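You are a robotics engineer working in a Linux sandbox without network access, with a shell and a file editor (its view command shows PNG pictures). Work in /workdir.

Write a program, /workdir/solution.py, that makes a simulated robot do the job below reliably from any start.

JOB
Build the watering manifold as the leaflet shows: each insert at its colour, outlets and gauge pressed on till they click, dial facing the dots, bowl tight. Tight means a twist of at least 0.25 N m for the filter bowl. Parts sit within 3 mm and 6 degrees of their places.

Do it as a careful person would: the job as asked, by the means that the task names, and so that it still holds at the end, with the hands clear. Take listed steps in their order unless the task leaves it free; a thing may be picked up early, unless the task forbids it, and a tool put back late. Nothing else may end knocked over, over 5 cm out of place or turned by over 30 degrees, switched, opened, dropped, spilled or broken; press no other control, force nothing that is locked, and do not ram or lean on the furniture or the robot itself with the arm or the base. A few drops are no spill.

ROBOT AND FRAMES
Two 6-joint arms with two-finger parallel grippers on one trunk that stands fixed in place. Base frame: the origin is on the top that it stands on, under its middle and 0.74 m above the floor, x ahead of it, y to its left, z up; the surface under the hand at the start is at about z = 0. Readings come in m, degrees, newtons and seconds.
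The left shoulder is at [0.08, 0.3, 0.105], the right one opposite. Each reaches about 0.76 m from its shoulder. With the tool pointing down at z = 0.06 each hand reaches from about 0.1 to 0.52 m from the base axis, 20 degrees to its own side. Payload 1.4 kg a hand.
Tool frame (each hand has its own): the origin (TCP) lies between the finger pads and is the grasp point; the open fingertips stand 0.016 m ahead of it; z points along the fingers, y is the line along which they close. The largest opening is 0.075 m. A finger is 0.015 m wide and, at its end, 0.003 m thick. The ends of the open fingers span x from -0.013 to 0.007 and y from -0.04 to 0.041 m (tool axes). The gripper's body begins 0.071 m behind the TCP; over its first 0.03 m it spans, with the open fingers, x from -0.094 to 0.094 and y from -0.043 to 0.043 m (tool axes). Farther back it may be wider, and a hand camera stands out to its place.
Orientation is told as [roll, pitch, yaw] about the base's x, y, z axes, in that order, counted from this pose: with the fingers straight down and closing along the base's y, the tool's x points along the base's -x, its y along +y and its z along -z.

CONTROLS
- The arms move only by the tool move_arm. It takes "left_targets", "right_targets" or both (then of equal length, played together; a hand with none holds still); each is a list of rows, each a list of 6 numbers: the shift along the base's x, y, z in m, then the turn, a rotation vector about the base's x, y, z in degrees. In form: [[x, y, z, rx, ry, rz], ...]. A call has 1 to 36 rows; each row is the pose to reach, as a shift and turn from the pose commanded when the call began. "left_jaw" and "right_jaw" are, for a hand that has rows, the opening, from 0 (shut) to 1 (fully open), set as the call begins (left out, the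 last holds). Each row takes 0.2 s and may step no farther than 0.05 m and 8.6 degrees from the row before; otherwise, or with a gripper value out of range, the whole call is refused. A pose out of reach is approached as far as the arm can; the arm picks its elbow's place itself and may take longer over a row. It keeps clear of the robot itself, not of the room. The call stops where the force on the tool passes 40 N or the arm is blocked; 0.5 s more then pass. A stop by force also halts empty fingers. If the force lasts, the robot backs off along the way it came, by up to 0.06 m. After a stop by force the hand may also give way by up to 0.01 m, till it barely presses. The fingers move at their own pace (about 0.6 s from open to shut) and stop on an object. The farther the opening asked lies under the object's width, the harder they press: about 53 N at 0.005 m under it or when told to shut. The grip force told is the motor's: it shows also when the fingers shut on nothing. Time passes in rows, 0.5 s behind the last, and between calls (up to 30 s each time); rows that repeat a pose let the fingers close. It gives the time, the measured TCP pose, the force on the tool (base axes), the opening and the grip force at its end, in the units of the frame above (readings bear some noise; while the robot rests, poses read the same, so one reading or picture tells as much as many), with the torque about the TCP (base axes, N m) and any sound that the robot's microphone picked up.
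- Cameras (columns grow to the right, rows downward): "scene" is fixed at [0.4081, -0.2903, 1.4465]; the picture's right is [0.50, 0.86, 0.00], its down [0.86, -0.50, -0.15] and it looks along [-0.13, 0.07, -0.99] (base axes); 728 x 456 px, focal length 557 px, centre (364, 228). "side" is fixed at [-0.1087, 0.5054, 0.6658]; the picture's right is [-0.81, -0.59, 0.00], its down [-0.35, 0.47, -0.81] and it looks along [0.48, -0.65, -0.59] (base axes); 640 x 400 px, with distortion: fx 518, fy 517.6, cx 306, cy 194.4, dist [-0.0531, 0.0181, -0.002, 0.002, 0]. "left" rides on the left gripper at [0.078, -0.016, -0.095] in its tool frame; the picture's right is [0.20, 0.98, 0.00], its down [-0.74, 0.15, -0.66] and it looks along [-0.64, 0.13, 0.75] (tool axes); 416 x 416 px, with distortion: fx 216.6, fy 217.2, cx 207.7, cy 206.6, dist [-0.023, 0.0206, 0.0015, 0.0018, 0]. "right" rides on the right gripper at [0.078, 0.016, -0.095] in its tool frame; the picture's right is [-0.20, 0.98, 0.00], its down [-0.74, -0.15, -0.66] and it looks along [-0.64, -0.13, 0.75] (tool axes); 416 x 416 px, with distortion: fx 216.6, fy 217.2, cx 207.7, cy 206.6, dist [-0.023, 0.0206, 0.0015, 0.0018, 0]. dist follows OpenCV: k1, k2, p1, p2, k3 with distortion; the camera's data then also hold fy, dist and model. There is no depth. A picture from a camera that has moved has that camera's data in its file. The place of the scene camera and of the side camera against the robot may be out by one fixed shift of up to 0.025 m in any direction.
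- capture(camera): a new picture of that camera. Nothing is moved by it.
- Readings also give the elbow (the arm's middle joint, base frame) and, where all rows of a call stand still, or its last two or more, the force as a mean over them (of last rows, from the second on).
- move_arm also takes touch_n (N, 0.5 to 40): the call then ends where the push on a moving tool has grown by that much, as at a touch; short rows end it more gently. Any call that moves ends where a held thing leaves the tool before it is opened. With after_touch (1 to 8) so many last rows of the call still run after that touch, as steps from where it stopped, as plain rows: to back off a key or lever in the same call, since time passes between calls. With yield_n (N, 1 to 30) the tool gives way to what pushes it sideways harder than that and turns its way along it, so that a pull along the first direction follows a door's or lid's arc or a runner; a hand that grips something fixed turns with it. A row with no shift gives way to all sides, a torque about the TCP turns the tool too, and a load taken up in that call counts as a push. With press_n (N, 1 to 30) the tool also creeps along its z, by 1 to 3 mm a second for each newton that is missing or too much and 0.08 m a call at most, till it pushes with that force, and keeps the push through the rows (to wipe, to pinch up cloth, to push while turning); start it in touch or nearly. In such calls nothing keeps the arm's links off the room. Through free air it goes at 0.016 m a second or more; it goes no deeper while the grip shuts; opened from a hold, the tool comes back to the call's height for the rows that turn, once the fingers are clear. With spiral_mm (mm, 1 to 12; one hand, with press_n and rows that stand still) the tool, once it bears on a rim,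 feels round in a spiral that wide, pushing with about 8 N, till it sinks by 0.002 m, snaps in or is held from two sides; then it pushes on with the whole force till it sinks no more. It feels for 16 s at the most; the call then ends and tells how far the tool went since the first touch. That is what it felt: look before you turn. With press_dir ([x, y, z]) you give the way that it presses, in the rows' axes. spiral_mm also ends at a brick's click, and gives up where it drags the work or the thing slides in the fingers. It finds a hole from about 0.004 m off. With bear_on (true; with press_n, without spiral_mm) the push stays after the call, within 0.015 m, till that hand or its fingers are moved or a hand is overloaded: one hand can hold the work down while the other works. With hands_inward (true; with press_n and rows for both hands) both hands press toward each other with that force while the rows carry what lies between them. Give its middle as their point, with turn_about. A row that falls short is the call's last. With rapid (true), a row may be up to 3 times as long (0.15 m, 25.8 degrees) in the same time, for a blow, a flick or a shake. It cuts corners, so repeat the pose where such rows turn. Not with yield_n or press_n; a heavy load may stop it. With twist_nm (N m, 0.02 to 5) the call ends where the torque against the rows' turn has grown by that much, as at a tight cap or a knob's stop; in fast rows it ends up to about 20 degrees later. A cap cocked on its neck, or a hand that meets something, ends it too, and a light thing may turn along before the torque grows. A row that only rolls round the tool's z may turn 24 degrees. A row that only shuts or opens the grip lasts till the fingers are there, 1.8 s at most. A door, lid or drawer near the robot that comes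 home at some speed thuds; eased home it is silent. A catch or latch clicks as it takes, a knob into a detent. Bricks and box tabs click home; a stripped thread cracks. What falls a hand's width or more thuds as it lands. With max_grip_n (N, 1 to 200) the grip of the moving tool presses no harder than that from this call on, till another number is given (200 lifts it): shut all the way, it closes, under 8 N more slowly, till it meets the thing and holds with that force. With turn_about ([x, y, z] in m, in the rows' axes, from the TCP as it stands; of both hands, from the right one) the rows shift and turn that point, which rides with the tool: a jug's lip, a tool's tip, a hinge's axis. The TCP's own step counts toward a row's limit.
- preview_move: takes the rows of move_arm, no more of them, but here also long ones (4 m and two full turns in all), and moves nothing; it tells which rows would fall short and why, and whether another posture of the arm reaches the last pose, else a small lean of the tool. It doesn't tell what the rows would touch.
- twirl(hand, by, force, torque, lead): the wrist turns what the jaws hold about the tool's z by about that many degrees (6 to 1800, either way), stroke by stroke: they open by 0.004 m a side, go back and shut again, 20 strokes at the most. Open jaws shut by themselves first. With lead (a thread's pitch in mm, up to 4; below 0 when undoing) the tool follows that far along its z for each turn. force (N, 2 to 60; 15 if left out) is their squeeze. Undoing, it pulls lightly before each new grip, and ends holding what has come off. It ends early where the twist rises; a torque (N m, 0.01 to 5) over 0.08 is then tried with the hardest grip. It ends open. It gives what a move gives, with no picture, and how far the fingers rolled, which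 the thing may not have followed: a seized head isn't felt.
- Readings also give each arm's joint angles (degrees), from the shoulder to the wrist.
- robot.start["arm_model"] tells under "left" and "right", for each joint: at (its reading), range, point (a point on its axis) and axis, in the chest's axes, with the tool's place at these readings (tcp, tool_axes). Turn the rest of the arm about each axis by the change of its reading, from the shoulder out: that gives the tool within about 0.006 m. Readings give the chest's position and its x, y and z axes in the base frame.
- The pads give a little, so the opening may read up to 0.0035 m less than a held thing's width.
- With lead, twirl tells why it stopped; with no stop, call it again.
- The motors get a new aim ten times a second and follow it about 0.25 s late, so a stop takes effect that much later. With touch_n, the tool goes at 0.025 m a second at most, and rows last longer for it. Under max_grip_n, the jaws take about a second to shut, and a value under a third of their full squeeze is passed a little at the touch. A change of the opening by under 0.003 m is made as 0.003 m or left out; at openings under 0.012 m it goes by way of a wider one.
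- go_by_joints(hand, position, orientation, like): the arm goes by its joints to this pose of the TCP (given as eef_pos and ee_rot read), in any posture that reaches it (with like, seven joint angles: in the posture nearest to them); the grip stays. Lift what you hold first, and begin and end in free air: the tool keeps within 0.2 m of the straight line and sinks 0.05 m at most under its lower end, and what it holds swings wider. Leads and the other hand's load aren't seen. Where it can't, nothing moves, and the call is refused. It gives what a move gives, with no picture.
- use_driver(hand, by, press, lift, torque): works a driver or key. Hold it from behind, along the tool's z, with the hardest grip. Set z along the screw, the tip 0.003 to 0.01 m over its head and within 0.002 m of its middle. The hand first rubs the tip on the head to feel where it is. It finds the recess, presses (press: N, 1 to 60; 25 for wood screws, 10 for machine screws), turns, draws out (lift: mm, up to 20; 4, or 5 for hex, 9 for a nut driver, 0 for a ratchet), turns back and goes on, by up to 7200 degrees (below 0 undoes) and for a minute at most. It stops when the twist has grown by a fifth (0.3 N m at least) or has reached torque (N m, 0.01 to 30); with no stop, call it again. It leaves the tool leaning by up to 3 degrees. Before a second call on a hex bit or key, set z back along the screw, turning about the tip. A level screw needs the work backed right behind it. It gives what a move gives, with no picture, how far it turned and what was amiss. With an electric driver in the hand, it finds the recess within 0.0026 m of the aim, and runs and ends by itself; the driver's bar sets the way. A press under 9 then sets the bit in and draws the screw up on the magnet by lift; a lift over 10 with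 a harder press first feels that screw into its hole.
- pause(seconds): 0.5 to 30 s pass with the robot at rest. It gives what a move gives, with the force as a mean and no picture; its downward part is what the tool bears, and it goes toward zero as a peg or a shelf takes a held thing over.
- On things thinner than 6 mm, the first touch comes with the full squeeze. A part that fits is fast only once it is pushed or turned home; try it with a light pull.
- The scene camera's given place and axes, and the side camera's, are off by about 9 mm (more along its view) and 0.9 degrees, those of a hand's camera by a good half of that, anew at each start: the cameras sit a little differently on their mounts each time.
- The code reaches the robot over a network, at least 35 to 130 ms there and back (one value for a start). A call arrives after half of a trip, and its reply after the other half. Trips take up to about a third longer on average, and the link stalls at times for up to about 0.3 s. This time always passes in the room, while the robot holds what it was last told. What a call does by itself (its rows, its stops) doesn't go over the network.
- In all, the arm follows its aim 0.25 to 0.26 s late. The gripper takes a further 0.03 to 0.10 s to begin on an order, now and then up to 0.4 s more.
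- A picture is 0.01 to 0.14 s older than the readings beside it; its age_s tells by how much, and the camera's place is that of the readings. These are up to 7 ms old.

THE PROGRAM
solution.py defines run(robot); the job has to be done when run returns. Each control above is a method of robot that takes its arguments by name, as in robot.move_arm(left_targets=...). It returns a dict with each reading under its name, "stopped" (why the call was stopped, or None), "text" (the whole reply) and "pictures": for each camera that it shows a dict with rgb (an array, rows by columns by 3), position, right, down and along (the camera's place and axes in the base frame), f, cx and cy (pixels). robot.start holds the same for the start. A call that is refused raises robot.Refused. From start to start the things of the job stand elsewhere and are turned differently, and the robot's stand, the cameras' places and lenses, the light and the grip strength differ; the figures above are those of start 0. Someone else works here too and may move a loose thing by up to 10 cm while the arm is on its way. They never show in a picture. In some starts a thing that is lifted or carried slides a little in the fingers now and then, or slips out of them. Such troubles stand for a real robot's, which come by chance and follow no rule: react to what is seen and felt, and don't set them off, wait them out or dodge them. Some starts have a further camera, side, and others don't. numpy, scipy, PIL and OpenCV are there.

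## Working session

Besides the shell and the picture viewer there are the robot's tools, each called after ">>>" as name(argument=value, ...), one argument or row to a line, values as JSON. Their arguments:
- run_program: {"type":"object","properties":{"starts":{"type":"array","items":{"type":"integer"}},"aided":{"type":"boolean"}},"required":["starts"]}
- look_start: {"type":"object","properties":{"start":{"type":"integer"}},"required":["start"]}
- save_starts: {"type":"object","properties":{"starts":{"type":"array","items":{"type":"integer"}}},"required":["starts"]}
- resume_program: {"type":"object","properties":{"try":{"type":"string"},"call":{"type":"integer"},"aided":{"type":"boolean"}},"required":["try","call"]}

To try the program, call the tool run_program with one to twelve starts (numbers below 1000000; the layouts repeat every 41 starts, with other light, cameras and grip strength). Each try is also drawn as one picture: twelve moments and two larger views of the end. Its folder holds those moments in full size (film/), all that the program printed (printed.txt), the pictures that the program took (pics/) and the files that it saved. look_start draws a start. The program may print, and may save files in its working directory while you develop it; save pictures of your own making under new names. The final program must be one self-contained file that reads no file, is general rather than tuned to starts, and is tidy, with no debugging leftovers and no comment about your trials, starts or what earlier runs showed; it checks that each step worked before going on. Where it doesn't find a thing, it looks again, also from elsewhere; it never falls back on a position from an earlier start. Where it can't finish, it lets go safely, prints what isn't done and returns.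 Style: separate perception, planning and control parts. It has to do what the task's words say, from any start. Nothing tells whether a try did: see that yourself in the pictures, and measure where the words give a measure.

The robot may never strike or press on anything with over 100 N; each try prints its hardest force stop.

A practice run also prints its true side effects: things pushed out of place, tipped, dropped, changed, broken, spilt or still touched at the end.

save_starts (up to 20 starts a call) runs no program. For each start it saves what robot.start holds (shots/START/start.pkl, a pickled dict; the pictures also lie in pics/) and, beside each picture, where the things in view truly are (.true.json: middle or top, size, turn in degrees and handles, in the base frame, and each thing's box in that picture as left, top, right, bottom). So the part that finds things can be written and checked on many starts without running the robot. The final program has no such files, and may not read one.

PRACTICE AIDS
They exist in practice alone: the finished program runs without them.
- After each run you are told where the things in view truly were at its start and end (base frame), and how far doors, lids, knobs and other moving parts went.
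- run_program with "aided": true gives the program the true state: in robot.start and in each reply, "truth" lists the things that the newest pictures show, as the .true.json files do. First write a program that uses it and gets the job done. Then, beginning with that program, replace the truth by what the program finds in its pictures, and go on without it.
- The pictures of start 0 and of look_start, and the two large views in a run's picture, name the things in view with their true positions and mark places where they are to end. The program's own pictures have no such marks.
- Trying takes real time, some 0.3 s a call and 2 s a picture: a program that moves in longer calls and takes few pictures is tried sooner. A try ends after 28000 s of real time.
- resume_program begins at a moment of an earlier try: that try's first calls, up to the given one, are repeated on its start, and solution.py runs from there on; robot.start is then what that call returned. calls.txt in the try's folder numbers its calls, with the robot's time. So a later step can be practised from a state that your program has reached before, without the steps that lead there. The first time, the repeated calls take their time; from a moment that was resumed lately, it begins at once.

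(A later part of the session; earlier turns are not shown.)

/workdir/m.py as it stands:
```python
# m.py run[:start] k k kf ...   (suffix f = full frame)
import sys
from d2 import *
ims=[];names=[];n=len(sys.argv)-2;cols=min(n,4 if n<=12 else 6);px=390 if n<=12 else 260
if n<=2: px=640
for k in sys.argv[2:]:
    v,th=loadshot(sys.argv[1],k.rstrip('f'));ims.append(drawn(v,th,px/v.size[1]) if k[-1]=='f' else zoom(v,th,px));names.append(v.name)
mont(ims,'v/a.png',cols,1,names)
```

>>> run_program(
  starts=[1,8,9,7],
  aided=true,
)

```text
start 1: the program ran to its end; ended at 906 s after 669 calls; force stops 0; side effects: none; picture: runs/023_start1/film.png
truly, at the start (base frame, m): blue flow insert middle [0.513, -0.472, 0.014], turned 49.0 degrees; yellow flow insert middle [0.496, -0.32, 0.014], turned -135.0 degrees; red flow insert middle [0.397, -0.519, 0.014], turned -115.0 degrees; white flow insert middle [0.492, -0.372, 0.014], turned 48.0 degrees; green flow insert middle [0.539, -0.399, 0.014], turned 149.0 degrees; filter screen middle [0.44, 0.058, 0.035], turned 151.0 degrees; seal ring middle [0.241, -0.057, 0.011], turned -85.0 degrees; barbed outlet middle [0.318, -0.57, 0.015], turned -53.0 degrees; barbed outlet middle [0.304, -0.639, 0.015], turned 57.0 degrees; barbed outlet middle [0.368, -0.584, 0.027], turned -93.0 degrees; barbed outlet middle [0.483, -0.651, 0.015], turned -102.0 degrees; barbed outlet middle [0.508, -0.546, 0.027], turned -123.0 degrees; filter bowl middle [0.474, 0.002, 0.025], turned 81.0 degrees; pressure gauge middle [0.491, -0.108, 0.01], turned 5.0 degrees; tool case middle [0.47, 0.22, 0.058], turned 179.0 degrees; insert strip middle [0.44, -0.44, 0.009], turned -90.0 degrees
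truly, at the end (base frame, m): blue flow insert middle [0.342, -0.275, 0.058], turned 71.0 degrees; yellow flow insert middle [0.496, -0.32, 0.014], turned -135.0 degrees; red flow insert middle [0.342, -0.375, 0.058], turned -120.0 degrees; white flow insert middle [0.492, -0.372, 0.014], turned 48.0 degrees; green flow insert middle [0.539, -0.399, 0.014], turned 149.0 degrees; filter screen middle [0.342, -0.155, 0.077], turned 134.0 degrees; seal ring middle [0.342, -0.155, 0.045], turned -110.0 degrees; barbed outlet middle [0.318, -0.57, 0.015], turned -53.0 degrees; barbed outlet middle [0.342, -0.375, 0.069], turned -134.0 degrees; barbed outlet middle [0.342, -0.275, 0.069], turned -53.0 degrees; barbed outlet middle [0.483, -0.651, 0.015], turned -102.0 degrees; barbed outlet middle [0.508, -0.546, 0.027], turned -123.0 degrees; filter bowl middle [0.222, 0.019, 0.039], turned 173.0 degrees; pressure gauge middle [0.342, -0.22, 0.079], turned -92.0 degrees; ring rest middle [0.24, -0.057, 0.006], turned -85.0 degrees; tool case middle [0.47, 0.22, 0.058], turned 179.0 degrees

start 8: the program ran to its end; ended at 513 s after 386 calls; force stops 0; side effects: drip bowl is still touched; picture: runs/023_start8/film.png
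truly, at the start (base frame, m): blue flow insert middle [0.506, -0.457, 0.014], turned 30.0 degrees; yellow flow insert middle [0.531, -0.251, 0.014], turned 38.0 degrees; red flow insert middle [0.486, -0.554, 0.014], turned -111.0 degrees; white flow insert middle [0.437, -0.437, 0.02], turned -89.0 degrees; green flow insert middle [0.532, -0.295, 0.014], turned -48.0 degrees; filter screen middle [0.501, -0.366, 0.035], turned 119.0 degrees; seal ring middle [0.426, 0.025, 0.011], turned -91.0 degrees; barbed outlet middle [0.291, -0.555, 0.015], turned -145.0 degrees; barbed outlet middle [0.199, -0.63, 0.015], turned 6.0 degrees; barbed outlet middle [0.281, -0.634, 0.027], turned -107.0 degrees; barbed outlet middle [0.383, -0.651, 0.015], turned 146.0 degrees; barbed outlet middle [0.452, -0.61, 0.027], turned -76.0 degrees; filter bowl middle [0.425, -0.062, 0.025], turned -178.0 degrees; pressure gauge middle [0.393, -0.267, 0.034], turned 43.0 degrees; tool case middle [0.47, 0.22, 0.058], turned 179.0 degrees; ring rest middle [0.426, 0.025, 0.006], turned -91.0 degrees
truly, at the end (base frame, m): blue flow insert middle [0.342, -0.275, 0.058], turned 55.0 degrees; yellow flow insert middle [0.531, -0.251, 0.014], turned 38.0 degrees; red flow insert middle [0.342, -0.375, 0.058], turned -102.0 degrees; white flow insert middle [0.437, -0.437, 0.02], turned -89.0 degrees; green flow insert middle [0.532, -0.295, 0.014], turned -48.0 degrees; filter screen middle [0.342, -0.155, 0.077], turned 165.0 degrees; seal ring middle [0.341, -0.156, 0.045], turned 178.0 degrees; barbed outlet middle [0.291, -0.555, 0.015], turned -145.0 degrees; barbed outlet middle [0.199, -0.63, 0.015], turned 6.0 degrees; barbed outlet middle [0.342, -0.275, 0.069], turned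 -52.0 degrees; barbed outlet middle [0.383, -0.651, 0.015], turned 146.0 degrees; barbed outlet middle [0.342, -0.375, 0.069], turned -46.0 degrees; filter bowl middle [0.342, -0.155, 0.096], turned 18.0 degrees; pressure gauge middle [0.342, -0.22, 0.079], turned 90.0 degrees; ring rest middle [0.427, 0.024, 0.006], turned -91.0 degrees; insert strip middle [0.437, -0.437, 0.009], turned -89.0 degrees

start 9: the program ran to its end; ended at 1095 s after 825 calls; force stops 0; side effects: none; picture: runs/023_start9/film.png
truly, at the start (base frame, m): blue flow insert middle [0.444, -0.497, 0.014], turned 95.0 degrees; yellow flow insert middle [0.359, -0.339, 0.014], turned -31.0 degrees; red flow insert middle [0.436, -0.538, 0.008], turned 89.0 degrees; white flow insert middle [0.492, -0.535, 0.008], turned 85.0 degrees; green flow insert middle [0.39, -0.398, 0.02], turned -90.0 degrees; filter screen middle [0.469, -0.365, 0.035], turned 142.0 degrees; seal ring middle [0.164, -0.023, 0.011], turned -90.0 degrees; barbed outlet middle [0.127, -0.539, 0.027], turned -53.0 degrees; barbed outlet middle [0.213, -0.65, 0.015], turned -59.0 degrees; barbed outlet middle [0.302, -0.56, 0.015], turned 107.0 degrees; barbed outlet middle [0.546, -0.518, 0.015], turned -48.0 degrees; barbed outlet middle [0.376, -0.648, 0.015], turned 145.0 degrees; filter bowl middle [0.418, -0.115, 0.025], turned -166.0 degrees; pressure gauge middle [0.353, -0.207, 0.034], turned -41.0 degrees; tool case middle [0.42, 0.22, 0.058], turned 179.0 degrees; insert strip middle [0.39, -0.44, 0.009], turned -90.0 degrees
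truly, at the end (base frame, m): blue flow insert middle [0.292, -0.275, 0.058], turned 113.0 degrees; yellow flow insert middle [0.36, -0.339, 0.014], turned -28.0 degrees; red flow insert middle [0.361, -0.392, 0.009], turned -12.0 degrees; white flow insert middle [0.492, -0.535, 0.008], turned 85.0 degrees; green flow insert middle [0.39, -0.398, 0.02], turned -90.0 degrees; filter screen middle [0.292, -0.155, 0.077], turned 179.0 degrees; seal ring middle [0.292, -0.155, 0.045], turned -120.0 degrees; barbed outlet middle [0.292, -0.275, 0.069], turned 16.0 degrees; barbed outlet middle [0.292, -0.375, 0.07], turned -149.0 degrees; barbed outlet middle [0.111, -0.53, 0.027], turned -106.0 degrees; barbed outlet middle [0.546, -0.518, 0.015], turned -48.0 degrees; barbed outlet middle [0.376, -0.648, 0.015], turned 145.0 degrees; filter bowl middle [0.091, -0.637, 0.039], turned 16.0 degrees; pressure gauge middle [0.292, -0.22, 0.079], turned 91.0 degrees; tool case middle [0.42, 0.22, 0.058], turned 179.0 degrees; insert strip middle [0.39, -0.44, 0.009], turned -90.0 degrees

start 7: the program ran to its end; ended at 1834 s after 1342 calls; force stops 0; side effects: none; picture: runs/023_start7/film.png
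truly, at the start (base frame, m): blue flow insert middle [0.511, -0.357, 0.008], turned 89.0 degrees; yellow flow insert middle [0.401, -0.239, 0.014], turned 31.0 degrees; red flow insert middle [0.454, -0.414, 0.02], turned -87.0 degrees; white flow insert middle [0.561, -0.363, 0.014], turned -21.0 degrees; green flow insert middle [0.453, -0.182, 0.014], turned 94.0 degrees; filter screen middle [0.161, -0.209, 0.035], turned -97.0 degrees; seal ring middle [0.239, -0.008, 0.011], turned -85.0 degrees; barbed outlet middle [0.276, -0.53, 0.015], turned 9.0 degrees; barbed outlet middle [0.317, -0.637, 0.015], turned -87.0 degrees; barbed outlet middle [0.346, -0.489, 0.027], turned -73.0 degrees; barbed outlet middle [0.425, -0.572, 0.015], turned 170.0 degrees; barbed outlet middle [0.521, -0.499, 0.015], turned -77.0 degrees; filter bowl middle [0.538, 0.094, 0.025], turned -151.0 degrees; pressure gauge middle [0.536, -0.214, 0.01], turned -70.0 degrees; tool case middle [0.47, 0.32, 0.058], turned 179.0 degrees; coiled garden hose middle [0.46, -0.72, 0.032], turned -90.0 degrees
truly, at the end (base frame, m): blue flow insert middle [0.434, -0.164, 0.008], turned -102.0 degrees; yellow flow insert middle [0.401, -0.239, 0.014], turned 31.0 degrees; red flow insert middle [0.454, -0.414, 0.02], turned -87.0 degrees; white flow insert middle [0.561, -0.363, 0.014], turned -21.0 degrees; green flow insert middle [0.485, -0.184, 0.009], turned 75.0 degrees; filter screen middle [0.342, -0.055, 0.077], turned -150.0 degrees; seal ring middle [0.341, -0.054, 0.045], turned -112.0 degrees; barbed outlet middle [0.342, -0.275, 0.069], turned 136.0 degrees; barbed outlet middle [0.488, -0.058, 0.015], turned 94.0 degrees; barbed outlet middle [0.342, -0.175, 0.069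], turned -17.0 degrees; barbed outlet middle [0.425, -0.572, 0.015], turned 170.0 degrees; barbed outlet middle [0.521, -0.499, 0.015], turned -77.0 degrees; filter bowl middle [0.538, 0.094, 0.025], turned -151.0 degrees; pressure gauge middle [0.342, -0.12, 0.08], turned 70.0 degrees; ring rest middle [0.238, -0.007, 0.006], turned -84.0 degrees; tool case middle [0.47, 0.32, 0.058], turned 179.0 degrees
```

```bash
cd /workdir; ls runs | tail -5; cut -c1-210 runs/023_start8/out.txt | grep -v -e calibrate -e refine | head -150
```

```text
022_start7
023_start1
023_start7
023_start8
023_start9
saved prep 31
[('board', [315.0, -298.0, 30.0]), ('leaflet', [658.0, -242.0, 130.0]), ('case', [450.0, 222.0, 57.0]), ('hose', [441.0, -815.0, 31.0]), ('strip', [423.0, -433.0, 9.0]), ('holder', [426.0, -226.0, 11.0]), ('bow
31/58s ===== blue insert
34/66s fetch [ 488.2 -455.8   14. ] 0.0664 2.66 ((r -12 0)) [ 6.  0. 36.] 30
38/74s pregrasp [ 1.8 -0.5  0.2 -0.  -0.2  0.9] 54 0.982
42/79s gripped 15.9 [ 0.5  0.5  0.4  0.  -0.2 -0.1] [2.3 0.2 3.9]
46/83s load [ 0.5 -0.1 -0.1  0.1 -1.4 -0. ] 53 0.841 15.9
46/83s deliver 2.4 ((r -11 0))
50/88s load [ 0.6 -0.  -0.1 -0.  -0.6 -0. ] 51 0.81 15.7
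50/88s sight (220 0.894 [-1.1 -0.2  0.5  0.1  0.1  0.1])
53/90s load [ 0.5 -0.  -0.  -0.3 -0.2  0.1] 51 0.797 15.7
53/90s sight (226 0.922 [-0.1  0.  -0.1 -0.1  0.  -0.1])
57/94s load [ 0.6 -0.1 -0.1 -0.  -0.2 -0. ] 47 0.734 15.7
57/94s sight (216 0.927 [-0.4  0.1 -0.5  0.  -0.   0. ])
57/94s aligned [ 0.1  0.   0.8 -0.4  0.3  0.1]
58/95s lowered [-0.4  1.1  9. ] [1.6 0.1 3.4]
59/96s push 5 [-0.4  0.8  8.3] 0.0478 [ 1.  -0.2  6.2]
60/98s push 10 [-0.3  0.7  7.6] 0.0896 [ 0.2 -0.7  9.1]
61/99s push 16 [0.1 0.1 1.9] 0.493 [ 0.4  0.2 12.5]
62/100s push 22 [ 0.6 -0.4 -3.4] 0.971 [ 0.7  0.8 19.4]
65/102s load [ 0.2 -0.   0.2 -0.3 -0.6  0.1] 41 0.641 15.7
65/102s sight (187 0.903 [ 0.2 -0.2  0.5  0.1 -0.1 -0. ])
65/102s fastened True [ 0.4  1.7 -1.7]
69/106s sight (208 0.9 [-1.2 -0.7  0.7 -0.1  0.2 -0.1])
69/106s verify blue insert [ 0.3  0.4 -0.   0.7 -0.5 -1.4] 45 0.9 ((insert [ 342. -275.   58.] 1 55))
saved 0 69
69/106s ===== red insert
73/112s fetch [ 470.4 -553.1   13.9] 0.139 2.67 ((r -12 0)) [ 6.  0. 36.] 30
78/122s pregrasp [ 0.9 -1.  -0.5 -0.  -0.3 -0.4] 54 0.947
84/129s gripped 15.9 [ 0.6  0.6 -1.   0.   0.2  0.1] [ 3.1 -3.4  0.3]
87/131s load [ 0.4 -0.2 -0.7 -0.  -0.4  0. ] 57 0.905 15.9
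87/131s deliver 2.52 ((r -11 0))
90/136s load [ 0.6 -0.2 -0.8 -0.2  0.9  0. ] 50 0.781 15.9
90/136s sight (194 0.951 [-1.7  0.3  0.2  0.3  0.2  0. ])
93/138s load [ 0.8 -0.1 -1.1 -0.4  0.2  0.1] 55 0.859 15.9
93/138s sight (198 0.938 [-0.1 -0.3  0.4 -0.1 -0.2  0.1])
100/143s load [ 0.9 -0.2 -1.4 -0.5 -0.2  0.1] 47 0.734 15.9
100/143s sight (189 0.913 [-0.  -0.6 -0.5 -0.   0.  -0.1])
101/144s aligned [-0.2 -0.2  0.2 -0.2 -0.3  0. ]
102/146s lowered [0.4 1.7 9.5] [1.5 0.7 1.9]
103/147s push 5 [0.4 0.5 7.9] 0.131 [ 1.4 -0.9  5.9]
104/148s push 10 [0.5 0.2 5.4] 0.389 [0.1 0.1 5.3]
105/150s push 16 [ 0.9 -0.1  1.9] 0.918 [ 0.1  0.3 13.1]
106/151s push 22 [ 0.9 -0.7 -3.8] 1.27 [-0.3  0.4 19.7]
109/153s load [ 0.2 -0.2 -1.  -0.2 -6.3  0.1] 40 0.645 15.9
109/153s sight (185 0.939 [-0.1  0.2  0.4  0.1  0.   0.1])
109/153s fastened True [ 1.4  3.3 -1.7]
113/157s sight (210 0.946 [-1.2 -0.7  0.3  0.1  0.5 -0. ])
113/157s verify red insert [ 0.1 -0.1  0.4  0.2  0.5 -4.1] 49 0.961 ((insert [ 342. -375.   58.] 1 -102))
saved 2 113
113/157s ===== outlet at the blue dot
116/166s fetch [ 262.9 -632.9   23. ] 0.0342 2.56 ((r 0 0)) [-1.  0. 40.] 43
120/174s pregrasp [ 1.2 -1.2  0.3  0.1  0.1 -0.1] 67 0.588
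125/180s gripped 28.3 [ 0.2 -0.1  2.3 -0.4 -0.1 -0.1] [ 1.1 -1.6  2.8]
128/183s load [ 0.2 -0.1 -0.7 -0.3 -0.4  0. ] 76 0.589 28.3
128/183s deliver 2.42 ((r 0 0))
131/188s load [ 0.5 -0.1 -1.1 -0.1  0.2 -0.2] 84 0.651 28.3
131/188s sight (259 0.918 [-0.2 -0.4  0.7  0.2  0.2  0. ])
134/191s load [ 0.4 -0.1 -1.  -0.1  0.2 -0.2] 88 0.682 28.3
134/191s sight (258 0.928 [ 0.   0.6 -0.   0.1 -0.   0. ])
141/196s load [ 0.4 -0.2 -0.9  0.1  0.2 -0.1] 88 0.677 28.3
141/196s sight (242 0.9 [-0.6  0.1 -0.6 -0.1  0.3 -0. ])
144/199s aligned [-0.2  0.3 -0.3  0.2  0.2 -0. ]
145/203s lowered [0.9 0.2 1.6] [1.3 0.8 0.3]
146/204s push 5 [ 1.1  0.4 -3.2] 0.287 [ 0.  -0.1  4.7]
147/206s push 10 [ 1.2  0.6 -4.2] 0.288 [ 0.1 -0.9 11.1]
148/207s push 16 [ 1.5  0.7 -5. ] 0.387 [-0.7  1.4 16. ]
    # 149 move_arm {'heard': 'snap'}
149/208s push 22 [ 1.6  1.1 -6.7] 0.292 [ 0.8  1.3 22.5]
152/210s load [ 0.4 -0.1 -0.9 -0.1  0.6 -0.1] 80 0.62 28.3
152/210s sight (214 0.926 [-0.4 -0.8  0.4 -0.1 -0.3 -0. ])
152/210s fastened True [ 0.4  1.1 -4. ]
156/214s sight (238 0.915 [-0.9 -0.3  0.9  0.1  0.3 -0. ])
156/214s verify outlet at the blue dot [ 0.1  0.2 -2.1 -0.3 -0.1  4.2] 85 0.739 ((insert [ 342. -275.   58.] 1 55) (outlet [ 342. -275.   69.] 0 -52))
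saved 5 156
156/214s ===== outlet at the red dot
160/226s fetch [ 434.4 -609.    25.2] 0.0177 2.75 ((r -12 0)) [ 5.2  0.  39.3] 43
165/235s pregrasp [ 0.9 -3.3 -0.5  0.1  0.7 -0.3] 91 0.758
172/242s gripped 28.7 [-0.4 -0.1 -2.2  0.2  0.   0. ] [-2.2  0.1 -0.6]
175/245s load [ 1.9 -0.1  1.  -0.3 -0.4  0.1] 97 0.683 28.7
175/245s deliver 2.67 ((r -11 0))
179/251s load [ 1.9 -0.   1.  -0.5 -0.2  0.1] 96 0.676 28.7
179/251s sight (201 0.922 [-1.2 -0.3  0.4  0.1  0.4 -0.1])
181/253s load [ 2.  -0.   0.9 -0.5 -0.1  0.1] 95 0.669 28.7
181/253s sight (199 0.913 [-0.   0.  -0.1  0.   0.2  0. ])
185/256s load [ 1.9 -0.   1.  -0.4 -0.3  0.1] 95 0.669 28.7
185/256s sight (213 0.959 [ 0.2  0.7 -0.1  0.1 -0.2  0.2])
185/256s aligned [ 0.1 -0.4  0.7 -0.   0.1 -0.1]
186/260s lowered [0.5 0.5 1.6] [-0.2 -0.9  0.6]
187/262s push 5 [ 0.3  0.  -2.9] 0.765 [-0.4 -0.1  3.8]
188/263s push 10 [ 0.7 -0.5 -3.9] 0.763 [ 1.2 -0.1 11.8]
189/264s push 16 [ 0.8 -0.8 -4.8] 0.862 [-0.4  0.4 16. ]
    # 190 move_arm {'heard': 'snap'}
190/265s push 22 [ 1.4 -1.1 -6.3] 0.765 [ 0.6  0.1 21.8]
193/268s load [ 1.8 -0.2  1.   0.3 -0.7 -0. ] 94 0.667 28.7
193/268s sight (192 0.95 [-1.  -0.8  0.4  0.1 -0.3 -0.1])
193/268s fastened True [ 1.2  1.3 -3.5]
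198/272s sight (185 0.939 [-1.5 -0.5  0.6  0.2  0.1 -0.1])
198/272s verify outlet at the red dot [ 0.2  0.3 -1.8  0.1 -0.3  2.3] 94 0.77 ((insert [ 342. -375.   58.] 1 -102) (outlet [ 342. -375.   69.] 0 -46))
saved 7 198
198/272s ===== seal ring
201/277s    ribs 0.01340191 0.0
201/277s fetch [408.5  28.   12.2] 0.0667 3.28 ((r 0 0)) [  0.  -23.7  19. ] 21.5
206/288s pregrasp [ 0.8 -1.4  0.6  0.3 -0.1  0.6] 151 0.839
213/295s gripped 7.7 [-0.   0.6  1.1  0.1  0.   0.2] [-0.6 -0.4  1.3]
216/298s load [-1.4  0.5  0.6  0.6 -0.5 -0.1] 126 0.594 7.7
216/298s deliver 2.63 ((r 0 0))
219/304s load [-1.4  0.5  0.6  0.6 -0.3  0.1] 129 0.608 7.7
219/304s sight (80 0.777 [ 0.5  0.  -0.   0.1  0.4 -0. ])
221/305s load [-1.3  0.5  0.6  0.6 -0.3  0.1] 128 0.604 7.7
221/305s sight (79 0.767 [ 0. -0. -0.  0. -0.  0.])
228/311s load [-1.4  0.6  0.6  0.7 -0.4 -0. ] 127 0.599 7.7
228/311s sight (73 0.839 [-0.5 -0.3  0.2 -0.1 -0.3  0. ])
228/311s aligned [ 0.5 -0.4  0.2 -0.3  0.1  0.1]
229/313s lowered [-0.1  1.4 16.4] [ 0.6 -0.4  0.4]
233/316s sight (94 0.839 [ 0.3 -0.2  0.7 -0.   0.4 -0. ])
233/316s verify seal ring [ 0.5 -0.2 -1.1  2.7  0.2 -2.4] 104 0.584 ((ring [ 341. -156.   45.] 0 178))
saved 10 233
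233/316s ===== filter screen
236/321s fetch [ 483.9 -363.3   35.6] 0.392 2.24 ((r -12 0)) [10.6  0.  64.8] 37
240/329s pregrasp [-0.7  0.3  2.1  0.5 -0.1 -0.5] 135 0.931
245/334s gripped 23.3 [ 0.5 -0.1  0.6 -0.1 -0.3 -0.1] [ 3.4 -1.   0.1]
248/337s load [ 1.   0.1  0.4  0.5  0.1 -0.1] 135 0.833 23.3
248/337s deliver 2.24 ((r -12 0))
251/342s load [ 1.   0.1  0.5  0.3  0.5 -0.1] 131 0.804 23.3
251/342s sight (84 0.857 [ 0.5 -0.7  0.   0.1  0.1 -0.1])
254/344s load [ 1.   0.1  0.5  0.4  0.4 -0.1] 130 0.798 23.3
254/344s sight (85 0.842 [-0.2  0.4 -0.  -0.3  0.1  0.1])
258/347s load [ 1.1  0.1  0.4  0.3  0.3 -0.1] 131 0.799 23.3
258/347s sight (81 0.827 [-0.1  0.2 -0.5 -0.1  0.1 -0.1])
258/347s aligned [ 0.1 -0.6 -0.1  0.4 -0.1 -0. ]
259/350s lowered [ 0.7 -0.8  4.9] [-0.2 -0.4  1.4]
261/351s load [ 1.   0.2  0.4  0.1  0.3 -0. ] 110 0.671 23.3
261/351s sight (82 0.837 [-0.1 -0.4 -0.2  0.2 -0.2  0.1])
261/351s fastened True [ 0.  -0.7  5. ]
265/354s sight (80 0.842 [ 0.1 -0.3 -0.5  0.   0.3  0. ])
265/354s verify filter screen [ 1.2 -3.4  0.7 -2.6 -1.   0.3] 97 0.858 ((screen [ 342. -155.   77.] 0 165) (ring [ 341. -156.   45.] 0 178))
saved 11 265
265/354s ===== gauge
269/360s fetch [ 373.7 -264.2   33.3] 0.0615 2.8 ((r 0 0)) [-1.  0. 55.] 33
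274/367s pregrasp [ 0.5  0.  -0.3  0.   0.  -0.1] 67 0.545
279/372s gripped 19.2 [-0.3  0.   0.8  0.  -0.   0.1] [-0.1  0.9  1.9]
282/375s load [ 1.  -0.2 -0.1  0.8 -1.2 -0.2] 74 0.517 19.2
282/375s deliver 2.72 ((r 1 0))
286/380s load [ 1.2  0.  -0.4  1.  -1.7 -0.8] 79 0.549 19.2
286/380s sight (86 0.977 [ 0.  -0.4  0.7  0.1 -0.1 -0. ])
288/382s load [ 0.9 -0.  -0.5  0.9 -3.1 -0.4] 75 0.521 19.2
288/382s sight (84 0.966 [ 0.3 -0.   0.2 -0.   0.5  0.1])
295/388s load [ 1.4 -0.  -0.7  1.2 -1.5 -0.3] 73 0.497 19.2
295/388s sight (79 0.975 [-0.5 -0.2  0.  -0.1 -0.1 -0. ])
```

```bash
cd /workdir; cat > o.sh <<'E'
#!/bin/bash
# o.sh run start [from-call] [to-call] : compact log ; V=1 for all lines
f=$(ls -d runs/$(printf %03d $1)_start$2)/out.txt
awk -v a=${3:-0} -v b=${4:-99999} '{split($1,x,"/"); if ($1 ~ /^[0-9]+\//) n=x[1]+0; if (n>=a && n<=b) print}' $f | { if [ -z "$V" ]; then grep -v -e calibrate -e refine -e ' sight ' -e ' load ' -e ribs -e '^saved' -e "^\[(" -e aligned -e 'push [15]0\? ' ; else cat; fi; } | sed -e 's/  */ /g' -e 's/\[ /[/g' -e 's/ \]/]/g' -e 's/-0\. /0 /g' -e 's/\. / /g'| cut -c1-${W:-170}
E
chmod +x o.sh; ./o.sh 23 8 295; echo; ./o.sh 23 1 | grep -v -e push -e gripped -e pregrasp
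```

```text
298/392s lowered [-0.2 0.7 4.1] [0.5 0.3 1.5]
301/396s push 16 [-2.3 -0.4 -1.2] 0.664 [-1.7 -0.3 14.7]
 # 302 move_arm {'heard': 'snap'}
302/397s push 22 [-2.1 -0.8 -2.5] 0.663 [-0.6 -0.8 21.1]
305/399s fastened True [-0.4 0.5 0.8]
309/403s verify gauge [0 0.4 0.7 0.2 -0.1 -0.7] 72 0.585 ((gauge [342 -220 79.] 0 90))
309/403s ===== filter bowl
313/409s fetch [406.9 -59.6 24.1] 90.5 6.7 ((r 54 0) (r 0 0)) [-43.1 0 40.6] 62
317/419s pregrasp [-2.3 -0.8 1.4 -0.1 -0.3 0.1] 140 0.787
323/425s gripped 48.1 [-0.2 -0.4 0.2 -0.1 0.1 -0.2] [-1.7 -1.6 0.1]
326/428s deliver 6.61 ((r 53 0) (r 0 0))
 # 332 move_arm {'the right forearm leant on something, up to 8 N': ''}
332/439s set down [0.3 0.3 2.5 0.5 -0.2 -0.3] [0.2 0 2.1]
 # 333 move_arm {'the right forearm leant on something, up to 8 N': ''}
 # 334 move_arm {'the right forearm leant on something, up to 7 N': ''}
337/447s SETBACK it isn't where it was seen
344/457s SETBACK it isn't where it was seen
351/467s SETBACK it isn't where it was seen
358/476s fetch [114.4 -521.6 36.4] 0.373 2.96 ((r 0 0)) [-5 0 50.] 62
362/482s pregrasp [-2 0.3 0.4 0 0.1 -2.1] 163 0.901
366/486s gripped 48.2 [-0.1 -0.5 1.6 0 0.2 0.1] [0.7 -1.2 2.5]
369/489s deliver 2.92 ((r 2 0))
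386/513s lowered [1.8 -0.8 6.8] [0.5 -0.6 3.2]
END 386 513.1 50.517378866

31/56s ===== blue insert
34/65s fetch [501.1 -470.9 13.9] 0.0117 2.65 ((r -12 0)) [6 0 36.] 30
51/85s deliver 2.4 ((r -11 0))
63/96s lowered [-0.1 1.4 11.] [-0.1 -0.4 2.]
70/104s fastened True [0.2 2.7 -1.3]
74/107s verify blue insert [0.1 0.6 -0.4 0.7 -0.5 -1.4] 47 0.94 ((insert [342 -275 58.] 1 71))
74/107s ===== red insert
77/112s fetch [383 -517.8 13.4] 0.128 2.72 ((r 0 0)) [1 0 36.5] 30
90/128s deliver 2.21 ((r 1 0))
104/141s lowered [-0.8 1.2 10.] [0.6 0.3 2.4]
111/148s fastened True [0.5 1.7 -0.2]
115/151s verify red insert [0 0.7 0.8 0.8 -0.8 -1.5] 47 1 ((insert [342 -375 58.] 2 -120))
115/151s ===== outlet at the blue dot
118/158s fetch [354.7 -582.9 23.4] 0.0487 2.6 ((r 0 0)) [-1 0 40.] 43
128/171s deliver 2.45 ((r 0 0))
139/185s lowered [0 0.6 -0.1] [-0.2 -0.2 1.5]
 # 142 move_arm {'heard': 'snap'}
145/191s fastened True [0.5 1.2 -3.8]
149/194s verify outlet at the blue dot [0.1 0.6 -3.3 -0.2 0.2 2.7] 99 0.839 ((insert [342 -275 58.] 1 71) (outlet [342 -275 69.] 0 -53))
149/194s fetch [329.7 -273.7 65.2] 0.255 3.07 ((r 0 0)) [-1 0 40.] 43
166/213s fastened False [0.4 1.1 -3.7]
170/216s verify outlet at the blue dot [0.1 0.6 -3.4 -0.2 0 -1.] 94 0.797 ((insert [342 -275 58.] 1 71) (outlet [342 -275 69.] 0 -53))
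170/216s fetch [329.7 -273.6 65.1] 0.234 3.07 ((r 0 0)) [-1 0 40.] 43
187/235s fastened False [0.4 1.1 -3.8]
191/238s verify outlet at the blue dot [0.1 0.6 -3.2 -0.2 0.2 2.2] 103 0.858 ((insert [342 -275 58.] 1 71) (outlet [342 -275 69.] 0 -53))
191/238s fetch [329.7 -273.6 65.3] 0.316 3.06 ((r 0 0)) [-1 0 40.] 43
208/257s fastened False [0.4 1.2 -3.9]
212/260s verify outlet at the blue dot [0.1 0.6 -3.3 -0.2 0.1 3.4] 92 0.78 ((insert [342 -275 58.] 1 71) (outlet [342 -275 69.] 0 -53))
212/260s fetch [329.7 -273.6 65.2] 0.226 3.06 ((r 0 0)) [-1 0 40.] 43
228/278s fastened False [0.3 1 -3.6]
232/282s verify outlet at the blue dot [0.1 0.6 -3.2 -0.2 0.1 -2.8] 98 0.824 ((insert [342 -275 58.] 1 71) (outlet [342 -275 69.] 0 -53))
232/282s fetch [329.7 -273.6 65.3] 0.261 3.06 ((r 0 0)) [-1 0 40.] 43
250/301s fastened False [0.8 1.1 -3.8]
254/304s verify outlet at the blue dot [0.2 0.6 -3.2 0 0.2 -2.6] 99 0.825 ((insert [342 -275 58.] 1 71) (outlet [342 -275 69.] 0 -53))
254/304s fetch [329.6 -273.7 65.3] 0.222 3.08 ((r 0 0)) [-1 0 40.] 43
272/323s fastened False [0.6 1.1 -3.8]
276/327s verify outlet at the blue dot [0.1 0.6 -3.3 -0.2 0.3 2.1] 93 0.788 ((insert [342 -275 58.] 1 71) (outlet [342 -275 69.] 0 -53))
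276/327s fetch [329.7 -273.7 65.2] 0.331 3.08 ((r 0 0)) [-1 0 40.] 43
294/347s fastened False [0.4 1.1 -3.8]
298/350s verify outlet at the blue dot [0.1 0.6 -3.2 -0.2 0.1 -5.3] 96 0.787 ((insert [342 -275 58.] 1 71) (outlet [342 -275 69.] 0 -53))
298/350s ===== outlet at the red dot
301/356s SETBACK it isn't where it was seen
309/374s fetch [293.1 -636.1 12.9] 89.5 8.4 ((r -90 90) (r 40 0)) [25 0 10.] 43
322/390s deliver 8.24 ((r -89 90) (r 40 0))
327/398s set down [-0.1 -0.3 -0.4 -0.1 0 0.1] [0.8 2 1.5]
332/404s fetch [153.7 -641.2 14.6] 89.8 3.97 ((r 40 0)) [-20.3 0 33.] 43
345/423s deliver 3.5 ((r 39 0))
355/439s lowered [-1 0.5 5.8] [-4 0.6 7.4]
 # 359 move_arm {'heard': 'snap'}
362/446s fastened True [-0.1 -0.4 -4.6]
366/449s verify outlet at the red dot [0 -0.2 9 -3.7 0.5 2.7] 16 0.208 ((insert [342 -375 58.] 2 -120) (outlet [342 -375 69.] 0 -134))
366/449s SETBACK it isn't seen in its place
373/467s SETBACK it isn't where it was seen
380/486s SETBACK it isn't where it was seen
387/504s SETBACK it isn't where it was seen
394/522s SETBACK it isn't where it was seen
401/540s SETBACK it isn't where it was seen
402/542s ===== seal ring
409/556s fetch [226.1 -56.1 10.9] 0.0811 3.03 ((r 0 0)) [0 -23.7 19.] 21.5
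421/571s deliver 2.65 ((r 0 0))
436/585s lowered [-0.1 0.4 15.5] [0.5 -0.4 1.7]
440/588s verify seal ring [-0.4 -0.1 -0.4 2 0.8 3.8] 102 0.586 ((ring [342 -155 45.] 0 -110))
440/588s ===== filter screen
443/593s fetch [426.9 60.5 36.7] 0.0231 2.63 ((r -24 0)) [21.8 0 61.2] 37
458/610s deliver 2.66 ((r -25 0))
471/624s lowered [0.4 0 5.8] [-0.1 0.7 0.8]
473/625s fastened True [0.1 -0.3 5.3]
473/625s SETBACK it doesn't go in
474/626s deliver 2.71 ((r -26 0))
491/641s lowered [0.2 0 2.4] [0.4 -1.5 1.5]
493/642s fastened True [0 -0.4 2.2]
497/646s verify filter screen [1.5 -3.5 0.3 -3.3 -0.9 -1.1] 113 0.869 ((screen [342 -155 77.] 0 134) (ring [342 -155 45.] 0 -110))
497/646s ===== gauge
501/654s fetch [477.8 -104.3 8.8] 90.3 9.49 ((r -110 90) (r -58 0)) [43.3 0 -2.9] 57
513/674s deliver 9.01 ((r -110 90) (r -58 0))
520/687s set down [-0.9 1.3 0 0 0.7 -0.2] [-0.3 0.8 3.3]
525/693s fetch [189.5 -416.7 10.] 89.7 4.89 ((r -58 0)) [37.2 0 33.8] 57
535/705s deliver 4.86 ((r -62 0))
552/725s lowered [0.4 1.6 2.3] [0.2 -0.3 0.6]
558/732s fastened False [-0.6 1.4 1.5]
564/737s verify gauge [0.8 0.4 2.3 -0.8 -0.4 -1.1] 214 0.784 ((gauge [342 -220 80.] 0 -91))
564/737s fetch [329.6 -219 79.8] 0.905 2.51 ((r 0 0)) [-1 0 55.] 57
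 # 575 move_arm {'heard': 'snap'}
578/753s fastened True [0.5 0.5 0.3]
582/757s verify gauge [0.8 0.5 0.2 0.3 -0.9 -1.6] 117 0.775 ((gauge [342 -220 79.] 0 -92))
582/757s ===== filter bowl
586/763s fetch [461.5 5.1 26.] 90.4 11.1 ((r -110 90) (r -58 0) (r 0 0)) [42 0 -17.1] 62
599/779s deliver 10.9 ((r -110 90) (r -58 0) (r 0 0))
605/790s set down [-0.9 0.3 -0.7 0.2 0.5 -0.] [-1.2 0.3 3.6]
610/796s fetch [184.8 -418 23.6] 91 6.76 ((r -58 0) (r 0 0)) [43.1 0 37.6] 62
621/809s deliver 6.62 ((r -58 0) (r 0 0))
628/822s set down [0.1 0.2 -0.1 0.3 0.1 0.] [0.4 -1.1 1.5]
633/828s SETBACK it isn't where it was seen
640/844s SETBACK it isn't where it was seen
647/859s SETBACK it isn't where it was seen
654/874s SETBACK it isn't where it was seen
661/890s SETBACK it isn't where it was seen
668/904s SETBACK it isn't where it was seen
END 669 905.9 110.908522027
```

```bash
cd /workdir; ls runs/023_start1/*.jpg | sed 's/.*\///' | tr '\n' ' ' | sed 's/.jpg//g'; echo; ls runs/023_start8/*.jpg | sed 's/.*\///' | tr '\n' ' '| sed 's/.jpg//g'; ls runs/023_start1/film
```

```text
p001_survey p002_survey p003_inspect_blue p004_pregrasp p005_load p006_load p007_load p008_load p009_load p010_verify p011_inspect_red p012_pregrasp p013_load p014_load p015_load p016_load p017_load p018_verify p019_inspect_outlet p020_pregrasp p021_load p022_load p023_load p024_load p025_load p026_verify p027_pregrasp p028_load p029_verify p030_pregrasp p031_load p032_verify p033_pregrasp p034_load p035_verify p036_pregrasp p037_load p038_verify p039_pregrasp p040_load p041_verify p042_pregrasp p043_load p044_verify p045_pregrasp p046_load p047_verify p048_inspect_outlet p049_survey p050_inspect_outlet p051_pregrasp p052_load p053_load p054_inspect_outlet p055_pregrasp p056_load p057_load p058_load p059_load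 p060_load p061_verify p062_survey p063_inspect_outlet p064_survey p065_inspect_outlet p066_survey p067_inspect_outlet p068_survey p069_inspect_outlet p070_survey p071_inspect_outlet p072_survey p073_inspect_ring p074_pregrasp p075_load p076_load p077_load p078_load p079_verify p080_inspect_screen p081_pregrasp p082_load p083_load p084_load p085_load p086_load p087_load p088_load p089_load p090_load p091_verify p092_inspect_gauge p093_pregrasp p094_load p095_load p096_inspect_gauge p097_pregrasp p098_load p099_load p100_load p101_load p102_load p103_verify p104_pregrasp p105_load p106_verify p107_inspect_bowl p108_pregrasp p109_load p110_load p111_inspect_bowl p112_pregrasp p113_load p114_load p115_inspect_bowl p116_survey p117_inspect_bowl p118_survey p119_inspect_bowl p120_survey p121_inspect_bowl p122_survey p123_inspect_bowl p124_survey p125_inspect_bowl 
p001_survey p002_survey p003_inspect_blue p004_pregrasp p005_load p006_load p007_load p008_load p009_load p010_verify p011_inspect_red p012_pregrasp p013_load p014_load p015_load p016_load p017_load p018_verify p019_inspect_outlet p020_pregrasp p021_load p022_load p023_load p024_load p025_load p026_verify p027_inspect_outlet p028_pregrasp p029_load p030_load p031_load p032_load p033_load p034_verify p035_inspect_ring p036_pregrasp p037_load p038_load p039_load p040_load p041_verify p042_inspect_screen p043_pregrasp p044_load p045_load p046_load p047_load p048_load p049_verify p050_inspect_gauge p051_pregrasp p052_load p053_load p054_load p055_load p056_load p057_verify p058_inspect_bowl p059_pregrasp p060_load p061_load p062_inspect_bowl p063_survey p064_inspect_bowl p065_survey p066_inspect_bowl p067_survey p068_inspect_bowl p069_pregrasp p070_load p071_load p072_load p073_load 00_0s.png
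01_48s.png
02_83s.png
03_133s.png
04_207s.png
05_286s.png
06_429s.png
07_511s.png
08_608s.png
09_756s.png
10_851s.png
11_906s.png
```

```bash
cd /workdir; python3 m.py 23:1 92 96 99 106 26 48 61 61f 63f 115 117f 91
```

```text
(no output)
```

View /workdir/v/a.png

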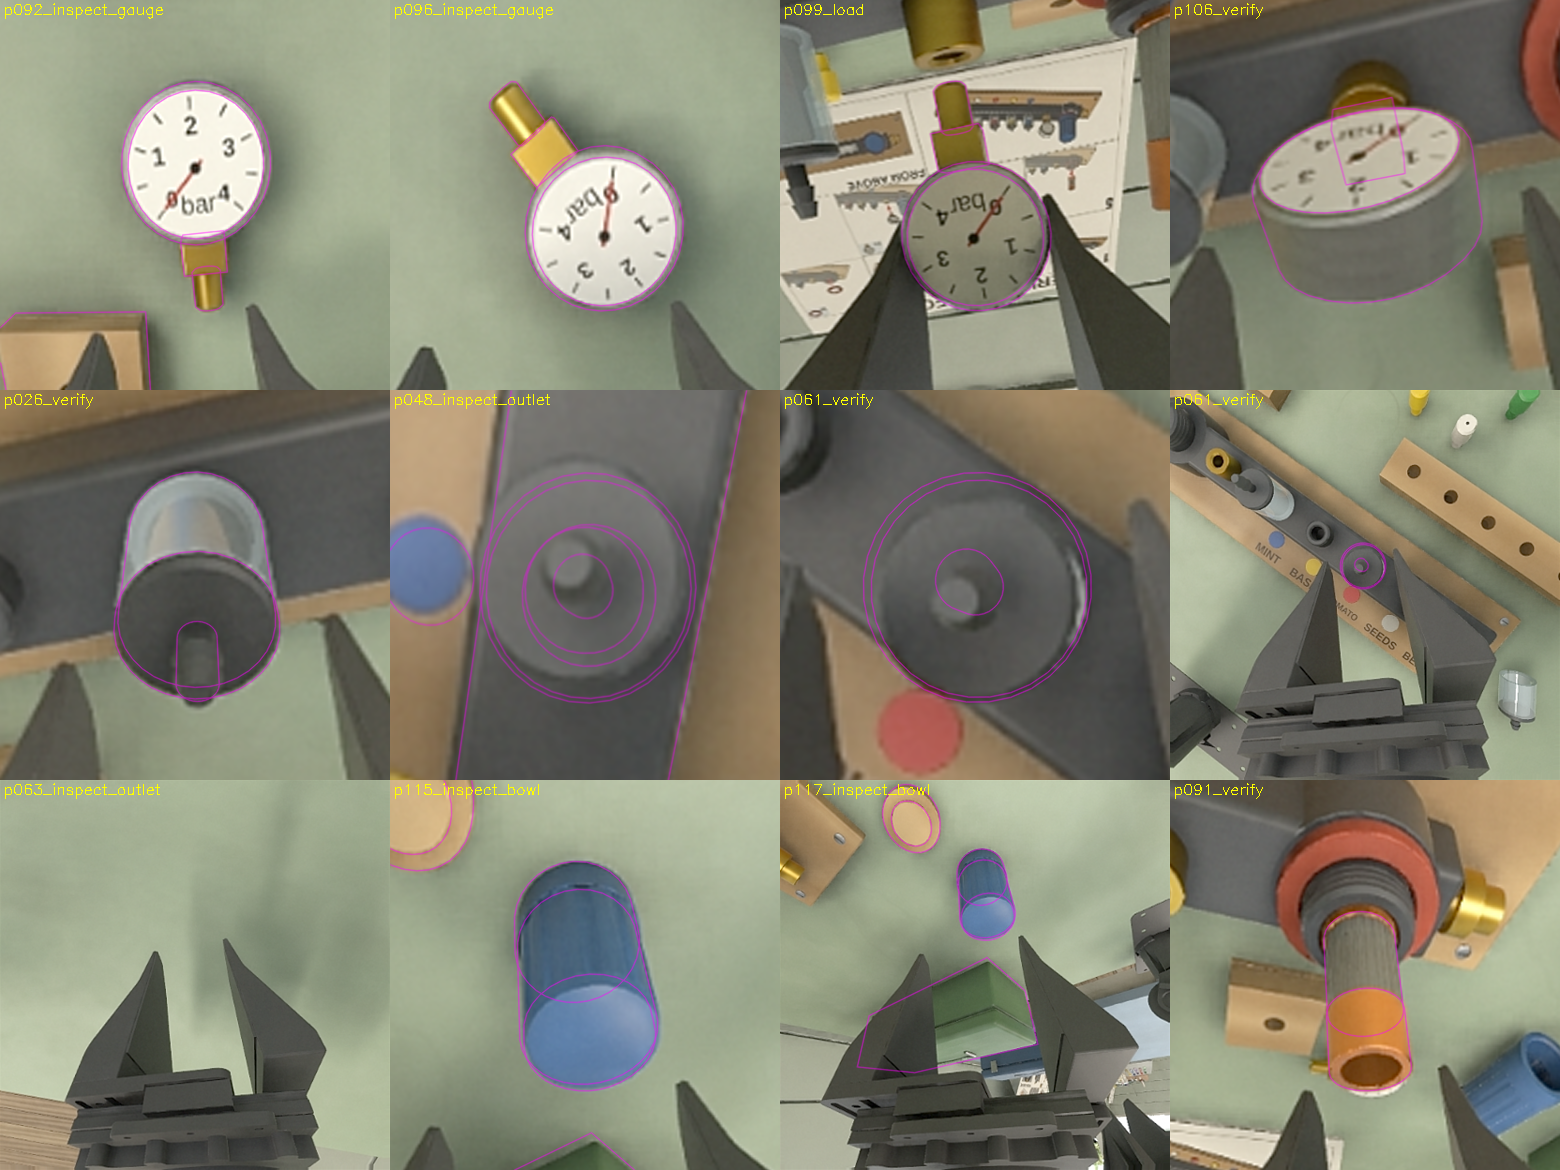

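```bash
cd /workdir; python3 m.py 23:8 50 51 56 57 62 68 73f 73; ./o.sh 23 9 | grep -v -e push -e gripped -e 'pregrasp' -e deliver| cut -c1-150
```

```text
31/54s ===== blue insert
34/62s fetch [446.3 -500.8 13.2] 0.217 2.7 ((r -12 0)) [6 0 36.] 30
58/89s lowered [-0.9 1.1 9.7] [-0.9 1.3 1.4]
65/96s fastened True [0.5 1.8 -1.9]
69/99s verify blue insert [-0.5 0.3 -0.8 0.3 0.8 -0.4] 45 0.918 ((insert [292 -275 58.] 1 113))
69/99s ===== red insert
72/107s fetch [438.7 -542 7.1] 90 8.74 ((r -110 90) (r 46 0)) [20.7 0 5.3] 30
92/140s set down [-0.2 0.1 -1 -0.4 0 -0.] [0 -0.9 1.2]
97/146s fetch [91 -640.8 6.6] 90 8.32 ((r 90 90) (r 46 0)) [-20 0 12.5] 30
116/178s set down [0.6 0.9 -0.9 0.2 0.1 0.] [0.2 -2 0.5]
121/184s fetch [92.4 -633.6 7.5] 90 4.01 ((r 46 0)) [-16.3 0 29.2] 30
151/217s lowered [-0.2 -0.8 7.] [0.1 -0.4 0.2]
156/222s fastened False [0.2 -4.4 2.2]
160/225s verify red insert [0 0 0 0 0 0.] 0 0 ()
160/225s SETBACK it isn't seen in its place
167/243s SETBACK the hand can't get at it
171/256s SETBACK the hand can't get at it
175/270s SETBACK the hand can't get at it
180/285s SETBACK the hand can't get at it
184/299s SETBACK the hand can't get at it
185/306s ===== outlet at the blue dot
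188/316s fetch [129.8 -541.9 22.7] 0.0485 2.57 ((r 0 0)) [-1 0 40.] 43
216/349s lowered [0.8 0.9 1.] [0.2 0.1 0.7]
 # 219 move_arm {'heard': 'snap'}
222/355s fastened True [0.4 1.2 -4.1]
227/360s verify outlet at the blue dot [0.1 0.6 -3.5 -0.3 0.2 -0.9] 93 0.809 ((insert [292 -275 58.] 1 113) (outlet [292 -275 69.] 0 16))
227/360s fetch [294.9 -278.3 65.] 0.411 3.14 ((r 0 0)) [-1 0 40.] 43
243/378s fastened False [0.5 1.2 -4.3]
247/382s verify outlet at the blue dot [0.2 0.4 -3.5 -0.4 0 -6.2] 90 0.796 ((insert [292 -275 58.] 1 113) (outlet [292 -275 69.] 0 16))
247/382s fetch [294.7 -278.3 65.] 0.428 3.13 ((r 0 0)) [-1 0 40.] 43
265/401s fastened False [0.3 1.4 -4.4]
269/405s verify outlet at the blue dot [0.1 0.6 -3.6 -0.5 -0.1 1.4] 91 0.82 ((insert [292 -275 58.] 1 113) (outlet [292 -275 69.] 0 16))
269/405s fetch [294.9 -278.2 64.9] 0.538 3.13 ((r 0 0)) [-1 0 40.] 43
287/424s fastened False [0.5 1.4 -4.4]
291/428s verify outlet at the blue dot [0.2 0.5 -3.4 -0.3 -0.1 -8.5] 92 0.793 ((insert [292 -275 58.] 1 113) (outlet [292 -275 69.] 0 16))
291/428s fetch [294.8 -278.3 65.1] 0.329 3.12 ((r 0 0)) [-1 0 40.] 43
309/448s fastened False [0.2 1.2 -4.1]
314/452s verify outlet at the blue dot [0.2 0.5 -3.4 -0.5 -0.1 -2.4] 94 0.832 ((insert [292 -275 58.] 1 113) (outlet [292 -275 69.] 0 16))
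314/452s fetch [294.9 -278.3 65.1] 0.516 3.13 ((r 0 0)) [-1 0 40.] 43
331/471s fastened False [0.6 1.2 -4.2]
335/475s verify outlet at the blue dot [0.1 0.6 -3.4 -0.4 0.1 0.9] 88 0.772 ((insert [292 -275 58.] 1 113) (outlet [292 -275 69.] 0 16))
335/475s fetch [294.9 -278.3 65.1] 0.438 3.13 ((r 0 0)) [-1 0 40.] 43
351/494s fastened False [0.4 1.2 -4.2]
355/497s verify outlet at the blue dot [0.1 0.4 -3.3 -0.4 0 -0.8] 95 0.819 ((insert [292 -275 58.] 1 113) (outlet [292 -275 69.] 0 16))
355/497s fetch [294.7 -278.2 65.2] 0.451 3.12 ((r 0 0)) [-1 0 40.] 43
373/517s fastened False [0.4 1.3 -4.3]
378/522s verify outlet at the blue dot [0.1 0.5 -3.4 -0.4 0 -7.7] 96 0.835 ((insert [292 -275 58.] 1 113) (outlet [292 -275 69.] 0 16))
378/522s ===== outlet at the red dot
382/527s SETBACK it isn't where it was seen
389/546s fetch [213.7 -655.4 15.9] 90.4 3.34 ((r 40 0)) [-20.3 0 33.] 43
417/582s lowered [-1.3 -0.2 0.9] [0.4 -0.2 1.]
424/589s fastened False [-0.2 -0.5 -3.9]
429/594s verify outlet at the red dot [0 -0.1 9.5 -2.9 0.6 1.] 18 0.243 ((outlet [292 -375 70.] 0 -150))
429/594s SETBACK it isn't seen in its place
436/612s fetch [303.1 -560.7 14.3] 90.5 7.94 ((r -90 90) (r 40 0)) [25 0 10.] 43
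458/643s set down [-1 0.1 3.6 0.1 0.3 -0.] [-1 -1.9 6.2]
464/650s fetch [108.6 -639.8 14.4] 90.3 3.65 ((r 40 0)) [-20.3 0 33.] 43
491/688s lowered [-3.9 10.6 28.8] [-10.2 -3 15.9]
495/692s fastened False [2.1 1.6 37.7]
495/692s SETBACK it doesn't go in
514/711s lowered [-3.2 9.7 31.9] [-7.7 0.2 15.]
518/715s fastened False [-2 9.5 33.9]
518/715s SETBACK it doesn't go in
537/734s lowered [-1.3 8.5 33.7] [-8 -1.2 16.7]
542/739s fastened False [-1.1 9.3 36.2]
542/739s SETBACK it doesn't go in
551/752s set down [-0.2 -4.3 0.5 -3.6 -1.3 -0.2] [-3.3 5.2 6.4]
557/762s fetch [225.9 -647.4 17.7] 89.9 3.34 ((r 40 0)) [-20.3 0 33.] 43
593/805s lowered [-4.1 11.5 34.8] [-5.9 0.8 23.6]
597/808s fastened False [-1.8 10.2 38.4]
597/808s SETBACK it doesn't go in
598/810s ===== seal ring
605/819s set down [-1.2 -3.2 1.3 -0.9 -0.2 -0.1] [-1.2 0.5 4.4]
611/829s fetch [166.5 -25 10.9] 0.0937 2.96 ((r 0 0)) [0 23.7 19.] 21.5
642/859s lowered [-0.2 0.3 15.3] [1 -0.2 0.9]
647/863s verify seal ring [0.4 -0.2 -0.1 1.4 1.2 -1.6] 107 0.56 ((ring [292 -155 45.] 0 -120))
647/863s ===== filter screen
650/868s fetch [471.6 -365.9 36.6] 0.247 2.23 ((r -12 0)) [10.6 0 64.8] 37
676/900s lowered [-1.9 4.2 14.] [-1.9 0.2 8.]
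678/901s fastened True [-0.4 2.7 17.9]
678/901s SETBACK it doesn't go in
697/918s lowered [0 0.2 2.3] [-0.6 -0.4 0.7]
699/919s fastened True [1 -1.1 2.3]
703/923s verify filter screen [0.2 -1.3 0.6 -0.8 0.3 -1.8] 90 0.783 ((screen [292 -155 77.] 0 179) (ring [292 -155 45.] 0 -120))
703/923s ===== gauge
706/928s fetch [357.9 -210.3 32.9] 0.0122 2.8 ((r 0 0)) [-1 0 55.] 33
728/956s lowered [0.1 1.1 2.1] [0.6 0.5 0.7]
 # 731 move_arm {'heard': 'snap'}
734/962s fastened True [-0.4 1.1 0.8]
739/966s verify gauge [0.1 0.1 1.2 0.4 0.1 1.5] 65 0.607 ((gauge [292 -220 79.] 0 91))
739/966s ===== filter bowl
742/973s fetch [421.5 -117.5 24.] 91 11.1 ((r 90 90) (r 54 0) (r 0 0)) [-53 0 10.] 62
761/1003s set down [-0.6 -0.6 1.6 -0.1 -0.1 -0.1] [-0.7 -0.6 -0.1]
767/1011s fetch [226.8 -640 23.4] 90.7 6.98 ((r 54 0) (r 0 0)) [-43.1 0 40.6] 62
784/1036s set down [0.7 0.8 -0.3 0.2 -0.1 0.] [0.7 -0.4 0.3]
789/1043s SETBACK it isn't where it was seen
796/1054s SETBACK it isn't where it was seen
803/1064s SETBACK it isn't where it was seen
810/1074s SETBACK it isn't where it was seen
817/1084s SETBACK it isn't where it was seen
824/1094s SETBACK it isn't where it was seen
END 825 1095.0 154.118008321
```

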